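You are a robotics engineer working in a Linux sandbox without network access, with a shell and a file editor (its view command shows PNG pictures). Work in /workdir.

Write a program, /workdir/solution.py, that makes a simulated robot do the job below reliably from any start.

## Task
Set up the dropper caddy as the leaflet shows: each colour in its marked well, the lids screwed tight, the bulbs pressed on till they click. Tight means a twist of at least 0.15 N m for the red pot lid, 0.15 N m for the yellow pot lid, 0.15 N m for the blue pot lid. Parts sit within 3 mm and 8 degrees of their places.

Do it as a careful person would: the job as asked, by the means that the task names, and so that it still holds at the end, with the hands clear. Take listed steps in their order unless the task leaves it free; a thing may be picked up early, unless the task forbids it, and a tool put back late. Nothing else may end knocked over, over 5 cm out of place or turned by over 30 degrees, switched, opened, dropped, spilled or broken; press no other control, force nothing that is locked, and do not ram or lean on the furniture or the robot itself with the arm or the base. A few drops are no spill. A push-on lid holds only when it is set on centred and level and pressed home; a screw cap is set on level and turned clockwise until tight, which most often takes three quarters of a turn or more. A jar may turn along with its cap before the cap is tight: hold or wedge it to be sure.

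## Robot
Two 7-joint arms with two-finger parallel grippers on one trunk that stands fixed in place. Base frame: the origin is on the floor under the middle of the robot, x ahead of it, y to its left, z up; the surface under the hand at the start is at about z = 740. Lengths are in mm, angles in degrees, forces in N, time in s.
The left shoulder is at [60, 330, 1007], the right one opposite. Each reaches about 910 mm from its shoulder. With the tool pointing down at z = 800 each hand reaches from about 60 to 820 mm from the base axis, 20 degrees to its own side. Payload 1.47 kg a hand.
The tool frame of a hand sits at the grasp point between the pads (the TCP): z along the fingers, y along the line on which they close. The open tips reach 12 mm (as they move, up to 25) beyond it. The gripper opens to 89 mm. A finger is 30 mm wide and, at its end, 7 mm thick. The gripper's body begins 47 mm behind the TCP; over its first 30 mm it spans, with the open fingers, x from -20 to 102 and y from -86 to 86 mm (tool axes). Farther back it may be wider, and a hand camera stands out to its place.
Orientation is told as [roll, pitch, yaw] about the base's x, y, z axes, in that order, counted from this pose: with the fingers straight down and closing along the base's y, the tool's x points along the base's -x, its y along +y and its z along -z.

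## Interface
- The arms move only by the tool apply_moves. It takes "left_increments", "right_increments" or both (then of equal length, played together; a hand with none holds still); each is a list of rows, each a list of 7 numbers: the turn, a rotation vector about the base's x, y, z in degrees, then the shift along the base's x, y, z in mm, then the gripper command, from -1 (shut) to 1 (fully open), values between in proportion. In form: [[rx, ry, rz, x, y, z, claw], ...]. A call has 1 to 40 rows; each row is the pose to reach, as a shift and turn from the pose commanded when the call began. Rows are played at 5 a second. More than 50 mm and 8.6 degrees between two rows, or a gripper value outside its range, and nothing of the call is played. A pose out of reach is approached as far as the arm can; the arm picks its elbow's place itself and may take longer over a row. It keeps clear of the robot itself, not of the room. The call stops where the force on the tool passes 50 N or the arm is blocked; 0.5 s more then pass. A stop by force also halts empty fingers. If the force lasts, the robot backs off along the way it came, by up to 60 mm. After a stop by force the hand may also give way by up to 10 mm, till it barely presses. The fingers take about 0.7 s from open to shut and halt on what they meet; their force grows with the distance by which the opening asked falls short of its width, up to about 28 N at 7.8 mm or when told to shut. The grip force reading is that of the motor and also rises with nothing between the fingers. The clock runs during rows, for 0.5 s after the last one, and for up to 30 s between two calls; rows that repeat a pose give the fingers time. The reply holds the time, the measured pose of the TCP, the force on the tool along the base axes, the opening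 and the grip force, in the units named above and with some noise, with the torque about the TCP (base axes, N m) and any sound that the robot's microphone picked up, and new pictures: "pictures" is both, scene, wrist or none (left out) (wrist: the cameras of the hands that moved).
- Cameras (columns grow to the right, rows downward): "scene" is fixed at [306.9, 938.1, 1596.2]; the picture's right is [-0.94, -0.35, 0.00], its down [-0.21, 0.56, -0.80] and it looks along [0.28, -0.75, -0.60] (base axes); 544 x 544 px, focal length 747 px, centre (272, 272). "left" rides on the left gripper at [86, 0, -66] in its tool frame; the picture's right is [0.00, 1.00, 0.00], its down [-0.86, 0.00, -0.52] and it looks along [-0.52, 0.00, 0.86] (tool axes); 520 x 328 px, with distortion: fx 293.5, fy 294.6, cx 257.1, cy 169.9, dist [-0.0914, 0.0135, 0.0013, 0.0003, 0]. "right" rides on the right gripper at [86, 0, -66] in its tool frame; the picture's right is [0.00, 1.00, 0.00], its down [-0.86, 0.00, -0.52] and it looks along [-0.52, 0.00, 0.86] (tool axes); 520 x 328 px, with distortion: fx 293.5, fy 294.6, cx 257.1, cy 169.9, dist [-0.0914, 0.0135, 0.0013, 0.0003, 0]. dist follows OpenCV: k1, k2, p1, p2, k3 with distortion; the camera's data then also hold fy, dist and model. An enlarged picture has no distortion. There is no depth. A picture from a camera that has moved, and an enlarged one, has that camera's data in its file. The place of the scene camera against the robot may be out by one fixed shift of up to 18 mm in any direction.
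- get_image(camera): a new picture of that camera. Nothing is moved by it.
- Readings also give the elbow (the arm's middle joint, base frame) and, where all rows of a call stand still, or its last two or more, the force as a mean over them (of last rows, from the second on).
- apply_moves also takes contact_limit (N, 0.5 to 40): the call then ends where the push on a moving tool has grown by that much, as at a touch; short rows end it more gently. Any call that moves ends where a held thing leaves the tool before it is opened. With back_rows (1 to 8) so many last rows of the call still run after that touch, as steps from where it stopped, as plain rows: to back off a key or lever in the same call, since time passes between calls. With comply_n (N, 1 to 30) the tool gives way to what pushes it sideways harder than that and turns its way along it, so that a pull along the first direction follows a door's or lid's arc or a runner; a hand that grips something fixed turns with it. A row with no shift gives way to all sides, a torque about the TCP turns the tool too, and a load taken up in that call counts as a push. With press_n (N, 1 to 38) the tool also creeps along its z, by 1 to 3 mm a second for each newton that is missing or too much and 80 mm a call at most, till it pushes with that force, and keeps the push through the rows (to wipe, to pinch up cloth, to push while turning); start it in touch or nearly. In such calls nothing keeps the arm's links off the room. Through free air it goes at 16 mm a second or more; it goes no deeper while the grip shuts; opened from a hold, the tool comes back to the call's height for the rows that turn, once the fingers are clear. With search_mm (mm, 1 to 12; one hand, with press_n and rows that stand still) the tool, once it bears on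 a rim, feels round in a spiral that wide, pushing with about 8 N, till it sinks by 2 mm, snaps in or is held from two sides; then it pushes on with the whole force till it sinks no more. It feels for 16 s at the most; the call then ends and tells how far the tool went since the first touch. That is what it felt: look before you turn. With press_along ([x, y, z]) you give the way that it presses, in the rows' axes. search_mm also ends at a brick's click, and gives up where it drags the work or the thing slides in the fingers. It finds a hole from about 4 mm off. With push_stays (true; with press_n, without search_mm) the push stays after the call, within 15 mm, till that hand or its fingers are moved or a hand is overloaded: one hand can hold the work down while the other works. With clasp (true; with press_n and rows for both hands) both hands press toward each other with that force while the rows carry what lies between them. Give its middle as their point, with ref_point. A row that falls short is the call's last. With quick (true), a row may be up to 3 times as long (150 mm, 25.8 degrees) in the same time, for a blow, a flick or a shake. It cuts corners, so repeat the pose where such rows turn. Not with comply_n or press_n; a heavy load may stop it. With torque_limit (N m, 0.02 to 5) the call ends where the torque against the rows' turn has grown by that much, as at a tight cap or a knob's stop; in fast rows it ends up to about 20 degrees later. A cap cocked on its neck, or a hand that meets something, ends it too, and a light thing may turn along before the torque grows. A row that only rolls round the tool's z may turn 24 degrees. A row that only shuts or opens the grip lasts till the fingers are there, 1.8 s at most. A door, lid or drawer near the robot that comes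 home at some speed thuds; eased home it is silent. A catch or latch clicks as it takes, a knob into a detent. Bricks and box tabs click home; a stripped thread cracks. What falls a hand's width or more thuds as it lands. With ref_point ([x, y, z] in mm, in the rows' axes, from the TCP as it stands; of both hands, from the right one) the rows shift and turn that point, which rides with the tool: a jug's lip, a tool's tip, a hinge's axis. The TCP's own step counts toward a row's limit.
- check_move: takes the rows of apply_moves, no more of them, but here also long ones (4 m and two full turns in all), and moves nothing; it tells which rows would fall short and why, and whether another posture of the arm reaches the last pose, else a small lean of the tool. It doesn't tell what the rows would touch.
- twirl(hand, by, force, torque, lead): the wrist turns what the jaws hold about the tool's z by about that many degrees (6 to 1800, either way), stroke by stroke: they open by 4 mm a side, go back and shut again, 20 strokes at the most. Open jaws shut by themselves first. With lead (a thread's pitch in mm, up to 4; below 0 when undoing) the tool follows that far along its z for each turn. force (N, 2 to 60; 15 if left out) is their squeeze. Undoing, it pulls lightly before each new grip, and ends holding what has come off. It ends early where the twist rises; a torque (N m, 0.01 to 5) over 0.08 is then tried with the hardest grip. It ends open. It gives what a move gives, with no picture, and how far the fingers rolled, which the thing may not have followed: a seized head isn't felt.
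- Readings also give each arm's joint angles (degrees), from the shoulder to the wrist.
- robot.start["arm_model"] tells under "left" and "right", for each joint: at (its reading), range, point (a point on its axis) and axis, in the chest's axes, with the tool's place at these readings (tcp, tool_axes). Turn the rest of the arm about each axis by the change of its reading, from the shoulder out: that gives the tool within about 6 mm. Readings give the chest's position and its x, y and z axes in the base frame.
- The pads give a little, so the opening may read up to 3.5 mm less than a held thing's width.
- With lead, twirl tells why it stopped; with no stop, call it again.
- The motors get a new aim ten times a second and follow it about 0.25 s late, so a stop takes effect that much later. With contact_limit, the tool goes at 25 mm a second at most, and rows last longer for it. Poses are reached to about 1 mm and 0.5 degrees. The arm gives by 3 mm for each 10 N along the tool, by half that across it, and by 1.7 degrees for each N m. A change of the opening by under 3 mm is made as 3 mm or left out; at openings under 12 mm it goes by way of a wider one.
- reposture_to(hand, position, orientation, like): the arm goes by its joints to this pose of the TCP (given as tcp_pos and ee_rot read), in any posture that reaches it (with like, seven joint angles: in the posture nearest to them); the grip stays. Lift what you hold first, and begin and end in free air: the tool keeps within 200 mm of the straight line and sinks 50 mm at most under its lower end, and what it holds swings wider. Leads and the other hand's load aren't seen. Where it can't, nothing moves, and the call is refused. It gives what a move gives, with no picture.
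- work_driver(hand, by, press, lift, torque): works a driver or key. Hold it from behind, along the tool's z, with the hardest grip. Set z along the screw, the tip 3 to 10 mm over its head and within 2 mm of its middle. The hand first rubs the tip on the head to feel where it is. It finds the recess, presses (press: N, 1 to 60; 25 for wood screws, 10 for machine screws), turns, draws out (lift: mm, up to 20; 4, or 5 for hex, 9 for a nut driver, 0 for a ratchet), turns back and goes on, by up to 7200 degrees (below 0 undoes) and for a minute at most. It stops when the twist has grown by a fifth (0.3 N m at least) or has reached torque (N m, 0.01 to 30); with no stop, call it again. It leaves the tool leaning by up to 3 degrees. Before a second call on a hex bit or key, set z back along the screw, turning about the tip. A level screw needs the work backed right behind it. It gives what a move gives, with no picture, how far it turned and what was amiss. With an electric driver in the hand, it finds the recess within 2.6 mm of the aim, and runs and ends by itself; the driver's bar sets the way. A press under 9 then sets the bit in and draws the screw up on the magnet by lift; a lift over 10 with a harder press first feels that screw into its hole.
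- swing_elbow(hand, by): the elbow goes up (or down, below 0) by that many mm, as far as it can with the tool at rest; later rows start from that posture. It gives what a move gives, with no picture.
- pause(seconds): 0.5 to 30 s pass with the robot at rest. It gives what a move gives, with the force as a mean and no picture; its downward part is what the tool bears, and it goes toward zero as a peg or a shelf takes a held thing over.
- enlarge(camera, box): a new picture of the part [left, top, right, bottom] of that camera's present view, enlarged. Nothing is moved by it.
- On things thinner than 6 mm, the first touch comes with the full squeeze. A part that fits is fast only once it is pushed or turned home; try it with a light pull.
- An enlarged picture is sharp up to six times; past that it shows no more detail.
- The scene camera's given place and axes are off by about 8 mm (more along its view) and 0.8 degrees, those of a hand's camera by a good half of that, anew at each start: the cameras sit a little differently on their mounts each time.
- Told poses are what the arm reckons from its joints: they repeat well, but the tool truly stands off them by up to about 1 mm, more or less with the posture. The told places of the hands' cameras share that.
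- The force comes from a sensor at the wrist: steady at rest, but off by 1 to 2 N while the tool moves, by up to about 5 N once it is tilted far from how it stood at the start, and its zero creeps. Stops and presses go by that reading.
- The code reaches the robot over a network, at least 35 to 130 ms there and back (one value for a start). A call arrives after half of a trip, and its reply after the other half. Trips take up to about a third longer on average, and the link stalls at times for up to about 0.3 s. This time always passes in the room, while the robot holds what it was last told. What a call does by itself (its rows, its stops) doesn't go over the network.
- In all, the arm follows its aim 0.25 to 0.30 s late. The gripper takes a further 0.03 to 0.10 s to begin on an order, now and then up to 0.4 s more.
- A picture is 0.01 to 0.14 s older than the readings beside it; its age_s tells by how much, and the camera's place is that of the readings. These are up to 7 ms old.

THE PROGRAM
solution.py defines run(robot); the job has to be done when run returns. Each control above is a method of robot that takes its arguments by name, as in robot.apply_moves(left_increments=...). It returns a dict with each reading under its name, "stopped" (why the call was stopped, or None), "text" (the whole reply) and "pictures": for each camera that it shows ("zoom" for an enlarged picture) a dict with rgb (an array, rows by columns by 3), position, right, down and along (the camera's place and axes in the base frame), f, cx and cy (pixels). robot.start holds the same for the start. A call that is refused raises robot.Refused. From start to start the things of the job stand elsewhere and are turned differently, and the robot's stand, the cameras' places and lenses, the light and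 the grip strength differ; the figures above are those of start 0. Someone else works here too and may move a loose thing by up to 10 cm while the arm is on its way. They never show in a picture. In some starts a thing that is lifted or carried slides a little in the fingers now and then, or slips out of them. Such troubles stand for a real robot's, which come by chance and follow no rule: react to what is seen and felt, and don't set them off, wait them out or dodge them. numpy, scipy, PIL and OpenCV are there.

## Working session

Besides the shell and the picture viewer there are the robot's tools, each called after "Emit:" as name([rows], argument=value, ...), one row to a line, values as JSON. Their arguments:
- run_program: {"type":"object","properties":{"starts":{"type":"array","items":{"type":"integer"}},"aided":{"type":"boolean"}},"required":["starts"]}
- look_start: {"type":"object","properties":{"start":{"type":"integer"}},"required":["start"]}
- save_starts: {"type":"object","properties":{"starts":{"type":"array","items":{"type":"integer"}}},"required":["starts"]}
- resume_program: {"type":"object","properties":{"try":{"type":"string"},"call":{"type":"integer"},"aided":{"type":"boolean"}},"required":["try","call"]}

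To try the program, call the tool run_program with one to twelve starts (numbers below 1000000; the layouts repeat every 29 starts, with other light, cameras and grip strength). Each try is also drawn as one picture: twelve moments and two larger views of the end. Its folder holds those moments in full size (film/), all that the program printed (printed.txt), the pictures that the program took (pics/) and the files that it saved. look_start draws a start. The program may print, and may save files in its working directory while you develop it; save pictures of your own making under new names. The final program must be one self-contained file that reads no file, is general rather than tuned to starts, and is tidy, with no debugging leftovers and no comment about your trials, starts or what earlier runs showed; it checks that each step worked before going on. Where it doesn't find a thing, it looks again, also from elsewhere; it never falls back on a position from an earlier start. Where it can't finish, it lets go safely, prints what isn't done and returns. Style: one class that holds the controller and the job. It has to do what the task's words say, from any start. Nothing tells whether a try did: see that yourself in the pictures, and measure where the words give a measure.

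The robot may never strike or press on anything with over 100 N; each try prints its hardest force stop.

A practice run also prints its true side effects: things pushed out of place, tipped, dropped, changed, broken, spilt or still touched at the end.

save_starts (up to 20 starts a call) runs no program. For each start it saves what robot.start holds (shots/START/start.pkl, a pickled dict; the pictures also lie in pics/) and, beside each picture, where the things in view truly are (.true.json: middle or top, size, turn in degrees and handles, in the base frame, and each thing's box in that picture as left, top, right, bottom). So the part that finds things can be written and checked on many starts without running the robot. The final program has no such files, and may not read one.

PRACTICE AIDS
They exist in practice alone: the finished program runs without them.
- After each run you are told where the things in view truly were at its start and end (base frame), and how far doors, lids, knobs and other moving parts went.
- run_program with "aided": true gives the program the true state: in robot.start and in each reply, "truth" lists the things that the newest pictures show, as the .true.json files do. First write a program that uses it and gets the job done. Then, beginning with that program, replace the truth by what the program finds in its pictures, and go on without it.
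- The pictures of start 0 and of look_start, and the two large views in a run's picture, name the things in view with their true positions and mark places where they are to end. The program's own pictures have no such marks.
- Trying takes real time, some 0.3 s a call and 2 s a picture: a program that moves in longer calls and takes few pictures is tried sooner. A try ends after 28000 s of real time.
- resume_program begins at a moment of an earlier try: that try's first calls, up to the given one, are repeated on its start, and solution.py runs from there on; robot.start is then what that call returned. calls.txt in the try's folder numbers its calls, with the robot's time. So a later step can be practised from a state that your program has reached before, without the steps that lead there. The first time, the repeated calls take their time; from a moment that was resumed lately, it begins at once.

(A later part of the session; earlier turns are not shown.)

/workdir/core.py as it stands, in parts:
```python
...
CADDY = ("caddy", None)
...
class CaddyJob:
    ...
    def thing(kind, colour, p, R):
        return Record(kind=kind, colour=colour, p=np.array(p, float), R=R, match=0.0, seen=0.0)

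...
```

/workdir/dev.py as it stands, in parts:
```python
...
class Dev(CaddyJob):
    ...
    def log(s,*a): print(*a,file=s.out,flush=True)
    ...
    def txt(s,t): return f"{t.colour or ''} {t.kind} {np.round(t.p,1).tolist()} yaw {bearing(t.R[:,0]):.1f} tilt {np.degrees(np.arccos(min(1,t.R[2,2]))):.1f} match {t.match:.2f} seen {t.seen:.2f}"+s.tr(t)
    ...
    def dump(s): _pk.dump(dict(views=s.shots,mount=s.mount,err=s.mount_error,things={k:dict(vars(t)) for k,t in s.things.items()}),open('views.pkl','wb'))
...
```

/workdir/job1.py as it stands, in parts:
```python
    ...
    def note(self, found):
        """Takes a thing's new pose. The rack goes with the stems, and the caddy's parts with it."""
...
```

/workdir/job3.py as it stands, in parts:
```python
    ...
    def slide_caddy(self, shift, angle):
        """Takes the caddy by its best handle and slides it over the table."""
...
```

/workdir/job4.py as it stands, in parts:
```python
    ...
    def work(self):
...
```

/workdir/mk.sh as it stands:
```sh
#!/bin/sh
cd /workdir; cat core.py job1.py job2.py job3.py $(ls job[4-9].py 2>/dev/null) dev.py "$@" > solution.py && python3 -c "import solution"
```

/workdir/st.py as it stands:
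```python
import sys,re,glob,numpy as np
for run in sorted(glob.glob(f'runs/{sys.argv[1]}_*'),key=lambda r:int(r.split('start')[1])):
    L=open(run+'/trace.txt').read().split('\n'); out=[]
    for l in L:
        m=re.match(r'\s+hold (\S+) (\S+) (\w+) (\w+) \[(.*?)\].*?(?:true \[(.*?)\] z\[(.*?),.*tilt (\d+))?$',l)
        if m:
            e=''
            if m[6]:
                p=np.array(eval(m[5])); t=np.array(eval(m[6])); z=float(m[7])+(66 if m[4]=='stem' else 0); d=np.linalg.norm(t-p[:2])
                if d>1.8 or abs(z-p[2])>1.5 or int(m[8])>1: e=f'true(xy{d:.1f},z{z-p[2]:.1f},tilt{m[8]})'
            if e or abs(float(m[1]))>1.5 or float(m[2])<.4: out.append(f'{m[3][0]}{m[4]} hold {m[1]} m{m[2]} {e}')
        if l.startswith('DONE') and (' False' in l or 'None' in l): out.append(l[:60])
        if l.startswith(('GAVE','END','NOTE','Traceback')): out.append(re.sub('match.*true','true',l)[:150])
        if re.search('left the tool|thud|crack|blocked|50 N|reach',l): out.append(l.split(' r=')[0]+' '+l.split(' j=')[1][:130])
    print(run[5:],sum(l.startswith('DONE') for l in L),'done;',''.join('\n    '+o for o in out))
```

View /workdir/v/a.png

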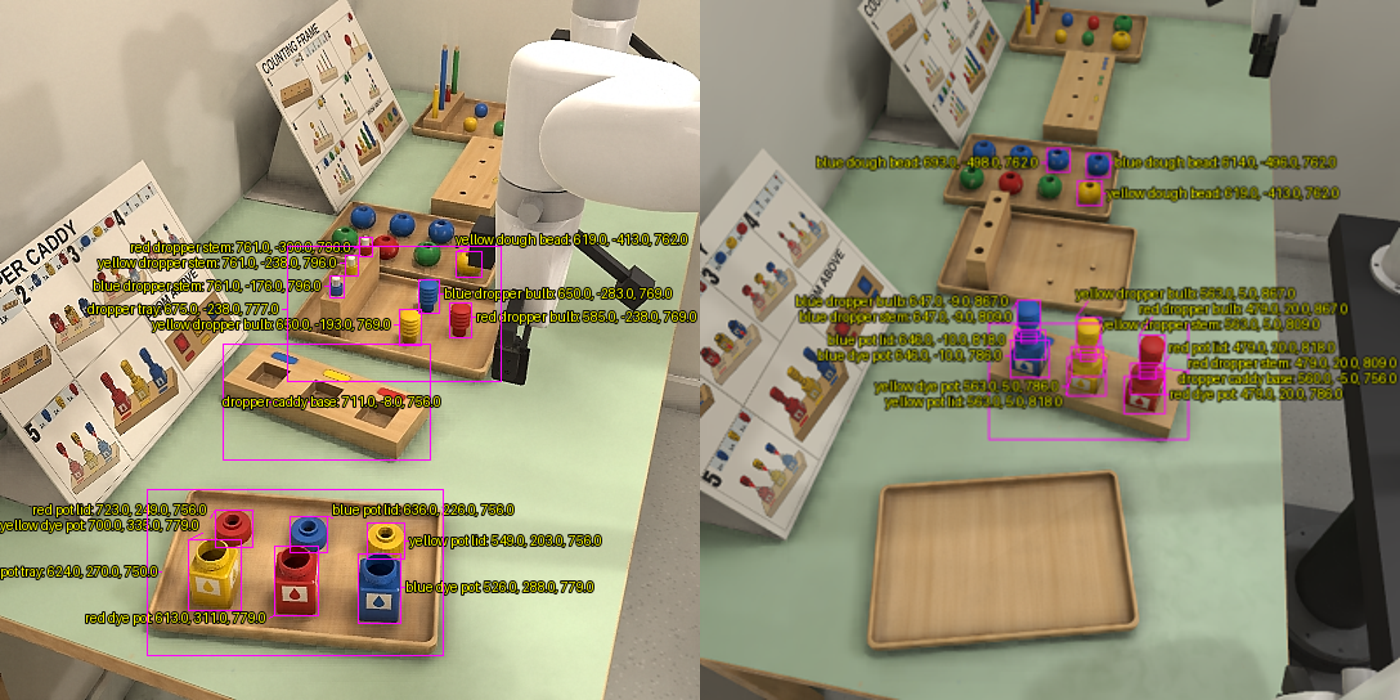

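```bash
cd /workdir && cat > e13.py <<'E'

class Faults(Dev):
    shove=None; cock=None; mute=None
    def install(s,kind,colour):
        if s.shove==(kind,colour):
            s.shove=None; c=s.things[CADDY]; old=s.thing(*CADDY,c.p,c.R)
            s.log('NOTE shove'); s.slide_caddy(np.array([min(95,s.back-c.p[0]-135*abs(c.R[0,0])-50*abs(c.R[0,1])),0,0.]),6.0); s.log('NOTE shoved',s.txt(c)); s.note(old)
        return super().install(kind,colour)
    def twist(s,*a,**k):
        r=super().twist(*a,**k)
        if s.cock and s.tried[-1]==s.cock and s.total>140:
            s.state['left_ft_torque']=[0,0,.3]
            if a[0]==2.5: s.cock=None; s.log('NOTE faked cocked at',s.total)
            return r[0],True
        return r
    def move(s,hand,*w,**k):
        if s.mute and s.tried[-1:]==(s.mute,) and k.get('press_n') in(22,27,32): s.log('NOTE muted'); return None
        return super().move(hand,*w,**k)

def run(robot):
    j=Faults(robot); j.tried=(); rs=np.random.RandomState(int(abs(robot.start['left_tcp_pos'][0])*10)+1)
    j.shove=[('pot','blue'),('lid','red'),('lid','blue'),('stem','yellow')][rs.randint(4)]; j.cock=('lid','yellow'); j.mute=('bulb','yellow')
    j.drops={(k,'blue'):rs.choice([0,rs.uniform(0.2,0.9),1]) for k in ('stem','bulb')}
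    j.log('NOTE',j.shove,j.drops)
    try: j.work()
    finally: j.dump()
E
./mk.sh e13.py
```

```text
(no output)
```

Emit:
run_program(starts=[0,5,15,17], aided=true)

```text
start 0: the program ran to its end; ended at 628 s after 372 calls; force stops 0; side effects: none; picture: runs/021_start0/film.png
truly, at the start (base frame, mm): dropper caddy base middle [711.0, -8.0, 756.0], turned -8.0 degrees; red dye pot middle [613.0, 311.0, 779.0], turned -71.0 degrees; red dropper stem middle [761.0, -300.0, 796.0], turned -90.0 degrees; yellow dye pot middle [700.0, 335.0, 779.0], turned -81.0 degrees; yellow dropper stem middle [761.0, -238.0, 796.0], turned -90.0 degrees; blue dye pot middle [526.0, 288.0, 779.0], turned -72.0 degrees; blue dropper stem middle [761.0, -176.0, 796.0], turned -90.0 degrees; red pot lid middle [723.0, 249.0, 756.0], turned -75.0 degrees; red dropper bulb middle [585.0, -238.0, 769.0], turned -90.0 degrees; yellow pot lid middle [549.0, 203.0, 756.0], turned -75.0 degrees; yellow dropper bulb middle [650.0, -193.0, 769.0], turned -90.0 degrees; blue pot lid middle [636.0, 226.0, 756.0], turned -75.0 degrees; blue dropper bulb middle [650.0, -283.0, 769.0], turned -90.0 degrees; pot tray middle [624.0, 270.0, 750.0], turned -75.0 degrees; yellow dough bead middle [619.0, -413.0, 762.0], turned -82.0 degrees; dropper tray middle [675.0, -238.0, 777.0], turned -90.0 degrees
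truly, at the end (base frame, mm): dropper caddy base middle [565.0, -6.0, 756.0], turned -3.0 degrees; red dye pot middle [481.0, 8.0, 786.0], turned -93.0 degrees; red dropper stem middle [481.0, 8.0, 809.0], turned -67.0 degrees; yellow dye pot middle [566.0, 4.0, 786.0], turned -93.0 degrees; yellow dropper stem middle [566.0, 5.0, 811.0], turned -67.0 degrees; blue dye pot middle [651.0, 0.0, 786.0], turned -93.0 degrees; blue dropper stem middle [743.0, -32.0, 748.0], turned 74.0 degrees; red pot lid middle [481.0, 8.0, 818.0], turned 78.0 degrees; red dropper bulb middle [481.0, 8.0, 867.0], turned -62.0 degrees; yellow pot lid middle [566.0, 4.0, 820.0], turned 1.0 degrees; yellow dropper bulb middle [566.0, 5.0, 870.0], turned -68.0 degrees; blue pot lid middle [651.0, 0.0, 818.0], turned 90.0 degrees; blue dropper bulb middle [650.0, -283.0, 769.0], turned -90.0 degrees; blue dough bead middle [614.0, -496.0, 762.0], turned -129.0 degrees; yellow dough bead middle [619.0, -413.0, 762.0], turned -82.0 degrees; blue dough bead middle [693.0, -498.0, 762.0], turned 12.0 degrees
Not done: blue stem, blue bulb

start 5: the program ran to its end; ended at 629 s after 386 calls; force stops 0; side effects: none; picture: runs/021_start5/film.png
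truly, at the start (base frame, mm): dropper caddy base middle [655.0, -62.0, 756.0], turned 29.0 degrees; red dye pot middle [599.0, 247.0, 779.0], turned -84.0 degrees; red dropper stem middle [635.0, -383.0, 796.0], turned -95.0 degrees; yellow dye pot middle [689.0, 250.0, 779.0], turned -94.0 degrees; yellow dropper stem middle [641.0, -321.0, 796.0], turned -95.0 degrees; blue dye pot middle [509.0, 243.0, 779.0], turned -85.0 degrees; blue dropper stem middle [647.0, -259.0, 796.0], turned -95.0 degrees; red pot lid middle [692.0, 162.0, 756.0], turned -88.0 degrees; red dropper bulb middle [466.0, -304.0, 769.0], turned -95.0 degrees; yellow pot lid middle [513.0, 155.0, 756.0], turned -88.0 degrees; yellow dropper bulb middle [535.0, -266.0, 769.0], turned -95.0 degrees; blue pot lid middle [603.0, 159.0, 756.0], turned -88.0 degrees; blue dropper bulb middle [526.0, -355.0, 769.0], turned -95.0 degrees; dropper tray middle [556.0, -313.0, 777.0], turned -95.0 degrees; yellow dough bead middle [568.0, -513.0, 762.0], turned -82.0 degrees; green dough bead middle [642.0, -515.0, 762.0], turned -176.0 degrees
truly, at the end (base frame, mm): dropper caddy base middle [585.0, -62.0, 756.0], turned 29.0 degrees; red dye pot middle [505.0, -95.0, 786.0], turned -151.0 degrees; red dropper stem middle [506.0, -95.0, 809.0], turned -32.0 degrees; yellow dye pot middle [580.0, -52.0, 786.0], turned -61.0 degrees; yellow dropper stem middle [581.0, -52.0, 811.0], turned -24.0 degrees; blue dye pot middle [655.0, -12.0, 786.0], turned -61.0 degrees; blue dropper stem middle [655.0, -12.0, 809.0], turned -65.0 degrees; red pot lid middle [505.0, -95.0, 818.0], turned 62.0 degrees; red dropper bulb middle [506.0, -95.0, 867.0], turned -72.0 degrees; yellow pot lid middle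 [580.0, -52.0, 820.0], turned -13.0 degrees; yellow dropper bulb middle [581.0, -52.0, 870.0], turned -74.0 degrees; blue pot lid middle [655.0, -12.0, 818.0], turned 37.0 degrees; blue dropper bulb middle [655.0, -12.0, 867.0], turned -72.0 degrees; green dough bead middle [642.0, -515.0, 762.0], turned -176.0 degrees; dropper tray middle [556.0, -313.0, 777.0], turned -95.0 degrees; bead tray middle [678.0, -555.0, 750.0], turned -90.0 degrees
The caddy is set up.

start 15: the program ran to its end; ended at 726 s after 461 calls; force stops 0; side effects: none; picture: runs/021_start15/film.png
truly, at the start (base frame, mm): dropper caddy base middle [624.0, 109.0, 756.0], turned 35.0 degrees; red dye pot middle [615.0, 417.0, 779.0], turned -87.0 degrees; red dropper stem middle [760.0, -211.0, 796.0], turned -88.0 degrees; yellow dye pot middle [705.0, 416.0, 779.0], turned -97.0 degrees; yellow dropper stem middle [758.0, -149.0, 796.0], turned -88.0 degrees; blue dye pot middle [525.0, 418.0, 779.0], turned -88.0 degrees; blue dropper stem middle [756.0, -87.0, 796.0], turned -88.0 degrees; red pot lid middle [704.0, 328.0, 756.0], turned -91.0 degrees; red dropper bulb middle [582.0, -155.0, 769.0], turned -88.0 degrees; yellow pot lid middle [524.0, 330.0, 756.0], turned -91.0 degrees; yellow dropper bulb middle [645.0, -107.0, 769.0], turned -88.0 degrees; blue pot lid middle [614.0, 329.0, 756.0], turned -91.0 degrees; blue dropper bulb middle [648.0, -197.0, 769.0], turned -88.0 degrees; pot tray middle [615.0, 374.0, 750.0], turned -91.0 degrees; blue dough bead middle [564.0, -446.0, 762.0], turned -129.0 degrees; yellow dough bead middle [568.0, -363.0, 762.0], turned -82.0 degrees
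truly, at the end (base frame, mm): dropper caddy base middle [537.0, 28.0, 756.0], turned 38.0 degrees; red dye pot middle [464.0, -17.0, 786.0], turned -142.0 degrees; red dropper stem middle [465.0, -17.0, 809.0], turned -57.0 degrees; yellow dye pot middle [531.0, 36.0, 786.0], turned -52.0 degrees; yellow dropper stem middle [532.0, 36.0, 811.0], turned -64.0 degrees; blue dye pot middle [599.0, 88.0, 786.0], turned -52.0 degrees; blue dropper stem middle [598.0, 87.0, 809.0], turned -55.0 degrees; red pot lid middle [464.0, -17.0, 818.0], turned 9.0 degrees; red dropper bulb middle [465.0, -17.0, 867.0], turned -63.0 degrees; yellow pot lid middle [531.0, 36.0, 820.0], turned -35.0 degrees; yellow dropper bulb middle [532.0, 36.0, 870.0], turned -65.0 degrees; blue pot lid middle [599.0, 88.0, 818.0], turned 72.0 degrees; blue dropper bulb middle [598.0, 87.0, 869.0], turned -70.0 degrees; pot tray middle [615.0, 374.0, 750.0], turned -91.0 degrees; green dough bead middle [642.0, -365.0, 762.0], turned -176.0 degrees; bead tray middle [678.0, -405.0, 750.0], turned -90.0 degrees
Not done: blue bulb

start 17: the program ran to its end; ended at 748 s after 466 calls; force stops 0; side effects: none; picture: runs/021_start17/film.png
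truly, at the start (base frame, mm): dropper caddy base middle [689.0, 108.0, 756.0], turned 159.0 degrees; red dye pot middle [672.0, 388.0, 779.0], turned -85.0 degrees; red dropper stem middle [709.0, -220.0, 796.0], turned -93.0 degrees; yellow dye pot middle [762.0, 389.0, 779.0], turned -95.0 degrees; yellow dropper stem middle [713.0, -158.0, 796.0], turned -93.0 degrees; blue dye pot middle [582.0, 387.0, 779.0], turned -86.0 degrees; blue dropper stem middle [716.0, -96.0, 796.0], turned -93.0 degrees; red pot lid middle [763.0, 301.0, 756.0], turned -89.0 degrees; red dropper bulb middle [537.0, -148.0, 769.0], turned -93.0 degrees; yellow pot lid middle [583.0, 299.0, 756.0], turned -89.0 degrees; yellow dropper bulb middle [605.0, -106.0, 769.0], turned -93.0 degrees; blue pot lid middle [673.0, 300.0, 756.0], turned -89.0 degrees; blue dropper bulb middle [599.0, -196.0, 769.0], turned -93.0 degrees; dropper tray middle [627.0, -153.0, 777.0], turned -93.0 degrees; pot tray middle [673.0, 345.0, 750.0], turned -89.0 degrees; yellow dough bead middle [569.0, -363.0, 762.0], turned -82.0 degrees
truly, at the end (base frame, mm): dropper caddy base middle [560.0, 66.0, 756.0], turned 167.0 degrees; red dye pot middle [641.0, 37.0, 786.0], turned -103.0 degrees; red dropper stem middle [641.0, 37.0, 809.0], turned -72.0 degrees; yellow dye pot middle [559.0, 57.0, 786.0], turned -103.0 degrees; yellow dropper stem middle [559.0, 57.0, 811.0], turned -67.0 degrees; blue dye pot middle [476.0, 75.0, 786.0], turned -103.0 degrees; blue dropper stem middle [476.0, 76.0, 809.0], turned -69.0 degrees; red pot lid middle [641.0, 37.0, 818.0], turned 70.0 degrees; red dropper bulb middle [641.0, 37.0, 867.0], turned -83.0 degrees; yellow pot lid middle [559.0, 57.0,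 820.0], turned -23.0 degrees; yellow dropper bulb middle [559.0, 57.0, 870.0], turned -78.0 degrees; blue pot lid middle [476.0, 75.0, 818.0], turned 67.0 degrees; blue dropper bulb middle [476.0, 76.0, 869.0], turned 6.0 degrees; bead tray middle [678.0, -405.0, 750.0], turned -90.0 degrees; pot tray middle [673.0, 345.0, 750.0], turned -89.0 degrees
Not done: blue bulb
```

```bash
cd /workdir && python3 st.py 021 | sed 's/ (.\(pot\|lid\|stem\|bulb\).,/ (\1/' | cut -c1-180 | uniq -c; grep -h twirl runs/021_*/trace.txt | sed 's/ F=.*w=/ w=/' | cut -c1-330
```

```text
      1 021_start0 10 done; 
      1     NOTE (stem 'yellow') {('stem', 'blue'): np.float64(0.7538579618216739), ('bulb', 'blue'): np.float64(0.0)}
      1     rpot hold -4.5 m1 true(xy0.5,z-4.5,tilt0)
      1     NOTE failed (pot 'blue') False
      1     NOTE look (pot 'blue') True blue pot [593.2, 265.8, 747.6] yaw -0.5 tilt 0.0 true [593.0, 266.0] z[745.0, 813.0] yaw -91.0 tilt 0
      1     bpot hold 0.0 m1 true(xy0.9,z-2.3,tilt0)
      1     NOTE faked cocked at 272.6001745340771
      1     NOTE shove
      1     NOTE shoved  caddy [654.0, -6.3, 772.0] yaw -3.3 tilt 0.0 true [654.0, -6.0] z[740.0, 772.0] yaw -3.0 tilt 0
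      1     NOTE look ('caddy', None) True  caddy [654.2, -5.6, 772.0] yaw -2.9 tilt 0.0 true [654.0, -6.0] z[740.0, 772.0] yaw -3.0 tilt 0
      3     NOTE insert failed yellow stem [527.2, -5.1, 993.3] yaw 0.2 tilt 17.7 true [534.0, -5.0] z[927.0, 1023.0] yaw -97.0 tilt 18
      1     NOTE failed (stem 'yellow') False
      1     NOTE look (stem 'yellow') True yellow stem [761.5, -237.7, 817.7] yaw -19.7 tilt 0.0 true [761.0, -238.0] z[749.0, 842.0] yaw -90.0 tilt 0
      1     ystem hold 0.0 m1 true(xy0.8,z-2.7,tilt0)
      1     NOTE dropped stem blue [678. -43. 931.]
      1     NOTE insert failed blue stem [678.0, -43.0, 931.0] yaw 12.4 tilt 0.0 true [743.0, -32.0] z[731.0, 766.0] yaw 74.0 tilt 83
      1     NOTE failed (stem 'blue') False
      1     NOTE look (stem 'blue') True blue stem [755.8, -46.2, 751.5] yaw -62.3 tilt 82.5 true [743.0, -32.0] z[731.0, 766.0] yaw 74.0 tilt 83
      1     #284 apply r t=526.3 p=[748.2, -66.5, 856.5] [28, 73, -20, 23, 10, 81, 64]  right hand out of reach, approached as far as the arm can: row 9 (row 9: the arm is stretched; shor
      1     #286 apply r t=527.6 p=[747.8, -66.9, 852.8] [28, 71, -18, 28, 8, 79, 65] {'contact_limit': 5} right hand out of reach, approached as far as the arm can: row 2 (row 2: the arm
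      1     #288 apply r t=529.4 p=[749.6, -66.4, 836.1] [26, 76, -17, 20, 8, 81, 66]  right hand out of reach, approached as far as the arm can: row 1 (row 1: the arm is stretched; short
      1     #291 apply r t=534.4 p=[747.6, -67.3, 855.2] [27, 73, -17, 21, 8, 82, 66]  right hand out of reach, approached as far as the arm can: row 2 (row 2: the arm is stretched; short
      1     NOTE failed (stem 'blue') False
      1     #292 apply r t=535.4 p=[747.0, -68.1, 869.4] [27, 70, -14, 26, 5, 81, 66]  right hand out of reach, approached as far as the arm can: row 1 (row 1: the arm is stretched; short
      1     #298 apply r t=538.6 p=[745.9, -68.5, 877.2] [26, 70, -14, 23, 5, 82, 66]  right hand out of reach, approached as far as the arm can: row 1 (row 1: the arm is stretched; short
      1     #300 apply r t=539.6 p=[743.9, -69.1, 887.3] [26, 67, -12, 28, 2, 81, 67]  right hand out of reach, approached as far as the arm can: row 1 (row 1: the arm is stretched; short
      1     NOTE look (stem 'blue') True blue stem [755.3, -45.5, 749.9] yaw -33.6 tilt 84.9 true [743.0, -32.0] z[731.0, 766.0] yaw 74.0 tilt 83
      1     #302 apply r t=541.5 p=[744.5, -68.7, 883.3] [26, 69, -11, 24, 2, 82, 67]  right hand out of reach, approached as far as the arm can: row 2 (row 2: the arm is stretched; short
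      1     #304 apply r t=542.6 p=[744.4, -68.3, 878.3] [25, 73, -12, 18, 3, 85, 68] {'contact_limit': 5} right hand out of reach, approached as far as the arm can: row 2 (row 2: the arm
      1     #306 apply r t=543.6 p=[745.1, -68.6, 864.7] [26, 71, -10, 24, 2, 82, 68]  right hand out of reach, approached as far as the arm can: row 1 (row 1: the arm is stretched; short
      1     #309 apply r t=547.4 p=[743.8, -69.5, 876.2] [25, 70, -9, 24, 1, 82, 68]  right hand out of reach, approached as far as the arm can: row 1 (row 1: the arm is stretched; short 
      1     NOTE failed (stem 'blue') False
      1     #310 apply r t=548.2 p=[742.4, -70.0, 884.7] [25, 69, -9, 24, 1, 84, 68]  right hand out of reach, approached as far as the arm can: row 1 (row 1: the arm is stretched; short 
      1     #317 apply r t=550.2 p=[740.3, -71.0, 896.8] [25, 69, -9, 21, 1, 86, 68]  right hand out of reach, approached as far as the arm can: row 1 (row 1: the arm is stretched; short 
      1     #319 apply r t=551.5 p=[739.0, -71.2, 908.0] [25, 68, -9, 23, 0, 86, 68]  right hand out of reach, approached as far as the arm can: row 1 (row 1: the arm is stretched; short 
      1     NOTE look (stem 'blue') True blue stem [755.0, -44.9, 747.0] yaw -95.6 tilt 85.5 true [743.0, -32.0] z[731.0, 766.0] yaw 74.0 tilt 83
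      1     #321 apply r t=554.4 p=[741.0, -70.1, 897.9] [25, 70, -9, 20, 1, 86, 68]  right hand out of reach, approached as far as the arm can: row 2 (row 2: the arm is stretched; short 
      1     #323 apply r t=555.7 p=[741.1, -69.8, 887.9] [24, 72, -8, 17, 1, 87, 68] {'contact_limit': 5} right hand out of reach, approached as far as the arm can: row 3 (row 3: the arm 
      1     #325 apply r t=557.0 p=[744.3, -67.9, 857.9] [24, 73, -8, 20, 2, 83, 69]  right hand out of reach, approached as far as the arm can: row 2 (row 2: the arm is stretched; short 
      1     #328 apply r t=561.0 p=[741.8, -69.0, 878.5] [24, 71, -8, 21, 1, 84, 69]  right hand out of reach, approached as far as the arm can: row 2 (row 2: the arm is stretched; short 
      1     NOTE failed (stem 'blue') False
      1     rbulb hold -7.3 m1 true(xy2.1,z-7.0,tilt0)
      3     NOTE muted
      1 021_start5 12 done; 
      1     NOTE (lid 'blue') {('stem', 'blue'): np.float64(1.0), ('bulb', 'blue'): np.float64(0.0)}
      1     rpot hold -5.4 m1 true(xy1.3,z-4.9,tilt1)
      1     NOTE faked cocked at 273.1984292044707
      1     NOTE shove
      1     NOTE shoved  caddy [651.0, -60.7, 772.0] yaw 30.3 tilt 0.0 true [651.0, -61.0] z[740.0, 772.0] yaw 30.0 tilt 0
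      1     #155 apply l t=279.6 p=[646.3, -14.0, 998.8] [29, 58, 7, 24, -6, 98, 1]  left hand out of reach, approached as far as the arm can: row 4 (row 4: the arm is stretched; short by
      1     NOTE look ('caddy', None) True  caddy [651.7, -61.3, 772.0] yaw 30.3 tilt 0.0 true [651.0, -61.0] z[740.0, 772.0] yaw 30.0 tilt 0
      3     NOTE insert failed blue lid [645.8, -13.8, 971.3] yaw -30.6 tilt 0.3 true [646.0, -14.0] z[971.0, 993.0] yaw -139.0 tilt 0
      1     NOTE failed (lid 'blue') False
      1     NOTE look (lid 'blue') True blue lid [603.3, 160.0, 745.0] yaw 4.6 tilt 0.0 true [603.0, 160.0] z[745.0, 767.0] yaw -76.0 tilt 0
      1     NOTE dropped stem blue [654. -12. 931.]
      1     NOTE insert failed blue stem [654.4, -11.7, 930.7] yaw 28.1 tilt 0.3 true [654.0, -11.0] z[763.0, 856.0] yaw -65.0 tilt 0
      1     NOTE failed (stem 'blue') False
      1     ybulb hold -1.9 m1 
      3     NOTE muted
      1     NOTE failed (bulb 'blue') False
      1     NOTE look (bulb 'blue') True blue bulb [527.1, -354.7, 745.0] yaw 4.2 tilt 0.0 true [526.0, -355.0] z[745.0, 794.0] yaw -95.0 tilt 0
      1     #350 apply r t=578.6 p=[526.1, -355.3, 954.6] [98, -52, -79, 115, -51, 82, 37]  heard: thud
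      1     NOTE dropped bulb blue [ 526. -355.  911.]
      1     NOTE insert failed blue bulb [525.8, -355.1, 910.7] yaw -3.1 tilt 0.0 true [526.0, -355.0] z[745.0, 794.0] yaw -102.0 tilt 0
      1     NOTE failed (bulb 'blue') False
      1     NOTE look (bulb 'blue') True blue bulb [526.6, -354.6, 745.0] yaw -4.3 tilt 0.0 true [526.0, -355.0] z[745.0, 794.0] yaw -102.0 tilt 0
      1     #371 apply r t=607.0 p=[648.3, -26.8, 953.6] [176, -69, -92, 54, -72, 101, 24]  right hand out of reach, approached as far as the arm can: row 21 (row 21: joint 1 at its end (
      1     #374 apply r t=608.4 p=[649.3, -26.3, 951.1] [176, -69, -92, 54, -72, 101, 25] {'contact_limit': 4} right hand out of reach, approached as far as the arm can: row 2 (row 2: jo
      1     #381 apply r t=622.3 p=[654.4, -15.4, 898.1] [175, -73, -94, 57, -73, 96, 24]  right hand out of reach, approached as far as the arm can: row 2 (row 2: joint 1 at its end (1 i
      1     #385 apply r t=625.4 p=[654.4, -16.3, 904.3] [175, -73, -94, 57, -73, 96, 24]  right hand out of reach, approached as far as the arm can: row 1 (row 1: joint 1 at its end (1 i
      1 021_start15 11 done; 
      1     NOTE (pot 'blue') {('stem', 'blue'): np.float64(0.0), ('bulb', 'blue'): np.float64(1.0)}
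      1     NOTE shove
      1     NOTE shoved  caddy [603.9, 47.1, 772.0] yaw 38.0 tilt 0.0 true [604.0, 47.0] z[740.0, 772.0] yaw 38.0 tilt 0
      1     NOTE failed (pot 'blue') False
      1     NOTE look (pot 'blue') True blue pot [584.4, 395.3, 745.0] yaw -1.3 tilt 0.0 true [584.0, 395.0] z[745.0, 813.0] yaw -91.0 tilt 0
      1     NOTE look ('caddy', None) True  caddy [604.1, 47.1, 772.0] yaw 38.1 tilt 0.0 true [604.0, 47.0] z[740.0, 772.0] yaw 38.0 tilt 0
      3     NOTE insert failed blue pot [494.1, 48.8, 974.7] yaw 0.1 tilt 28.4 true [478.0, 49.0] z[964.0, 1045.0] yaw -90.0 tilt 28
      1     NOTE failed (pot 'blue') False
      1     NOTE look (pot 'blue') True blue pot [585.0, 395.5, 745.0] yaw -1.0 tilt 0.0 true [585.0, 395.0] z[745.0, 813.0] yaw -91.0 tilt 0
      1     NOTE faked cocked at 272.4996509196177
      1     #259 apply r t=484.4 p=[757.6, -94.2, 946.3] [22, 41, -5, 69, 5, 50, -3]  heard: thud
      1     NOTE dropped stem blue [760. -93. 915.]
      1     NOTE insert failed blue stem [759.7, -93.3, 914.8] yaw 19.1 tilt 0.2 true [759.0, -93.0] z[749.0, 842.0] yaw -74.0 tilt 0
      1     NOTE failed (stem 'blue') False
      1     NOTE look (stem 'blue') True blue stem [759.5, -93.4, 815.0] yaw -2.2 tilt 0.0 true [759.0, -93.0] z[749.0, 842.0] yaw -74.0 tilt 0
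      3     NOTE muted
      1     NOTE dropped bulb blue [598.  87. 898.]
      1     NOTE insert failed blue bulb [598.4, 86.9, 898.0] yaw 37.8 tilt 0.2 true [598.0, 87.0] z[844.0, 893.0] yaw -70.0 tilt 0
      2     NOTE failed (bulb 'blue') False
      1     NOTE look (bulb 'blue') False 
      1     NOTE failed (bulb 'blue') False
      1     NOTE look (bulb 'blue') False 
      1     NOTE failed (bulb 'blue') False
      1 021_start17 11 done; 
      1     NOTE (lid 'red') {('stem', 'blue'): np.float64(0.0), ('bulb', 'blue'): np.float64(1.0)}
      1     NOTE shove
      1     NOTE shoved  caddy [642.9, 71.0, 772.0] yaw 165.7 tilt 0.0 true [643.0, 70.0] z[740.0, 772.0] yaw 166.0 tilt 0
      1     NOTE look ('caddy', None) True  caddy [644.1, 70.8, 772.0] yaw 165.6 tilt 0.0 true [643.0, 70.0] z[740.0, 772.0] yaw 166.0 tilt 0
      3     NOTE insert failed red lid [515.9, 71.9, 992.4] yaw -0.4 tilt 17.9 true [513.0, 72.0] z[985.0, 1020.0] yaw -87.0 tilt 18
      1     NOTE failed (lid 'red') False
      1     NOTE look (lid 'red') True red lid [763.3, 302.4, 745.0] yaw 2.3 tilt 0.0 true [763.0, 302.0] z[745.0, 767.0] yaw -89.0 tilt 0
      1     NOTE faked cocked at 271.20698091010365
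      1     #259 apply r t=501.2 p=[715.7, -95.7, 969.7] [7, 41, 21, 63, -15, 68, 8]  heard: thud
      1     NOTE dropped stem blue [717. -95. 939.]
      1     NOTE insert failed blue stem [716.8, -95.3, 939.5] yaw 19.2 tilt 0.0 true [716.0, -95.0] z[749.0, 842.0] yaw -93.0 tilt 0
      1     NOTE failed (stem 'blue') False
      1     NOTE look (stem 'blue') True blue stem [717.0, -94.9, 815.0] yaw -0.2 tilt 0.0 true [716.0, -95.0] z[749.0, 842.0] yaw -93.0 tilt 0
      3     NOTE muted
      1     NOTE dropped bulb blue [476.  75. 898.]
      1     NOTE insert failed blue bulb [476.3, 75.2, 898.0] yaw 44.3 tilt 0.1 true [476.0, 76.0] z[844.0, 893.0] yaw 6.0 tilt 0
      2     NOTE failed (bulb 'blue') False
      1     NOTE look (bulb 'blue') False 
      1     NOTE failed (bulb 'blue') False
      1     NOTE look (bulb 'blue') False 
      1     NOTE failed (bulb 'blue') False
```

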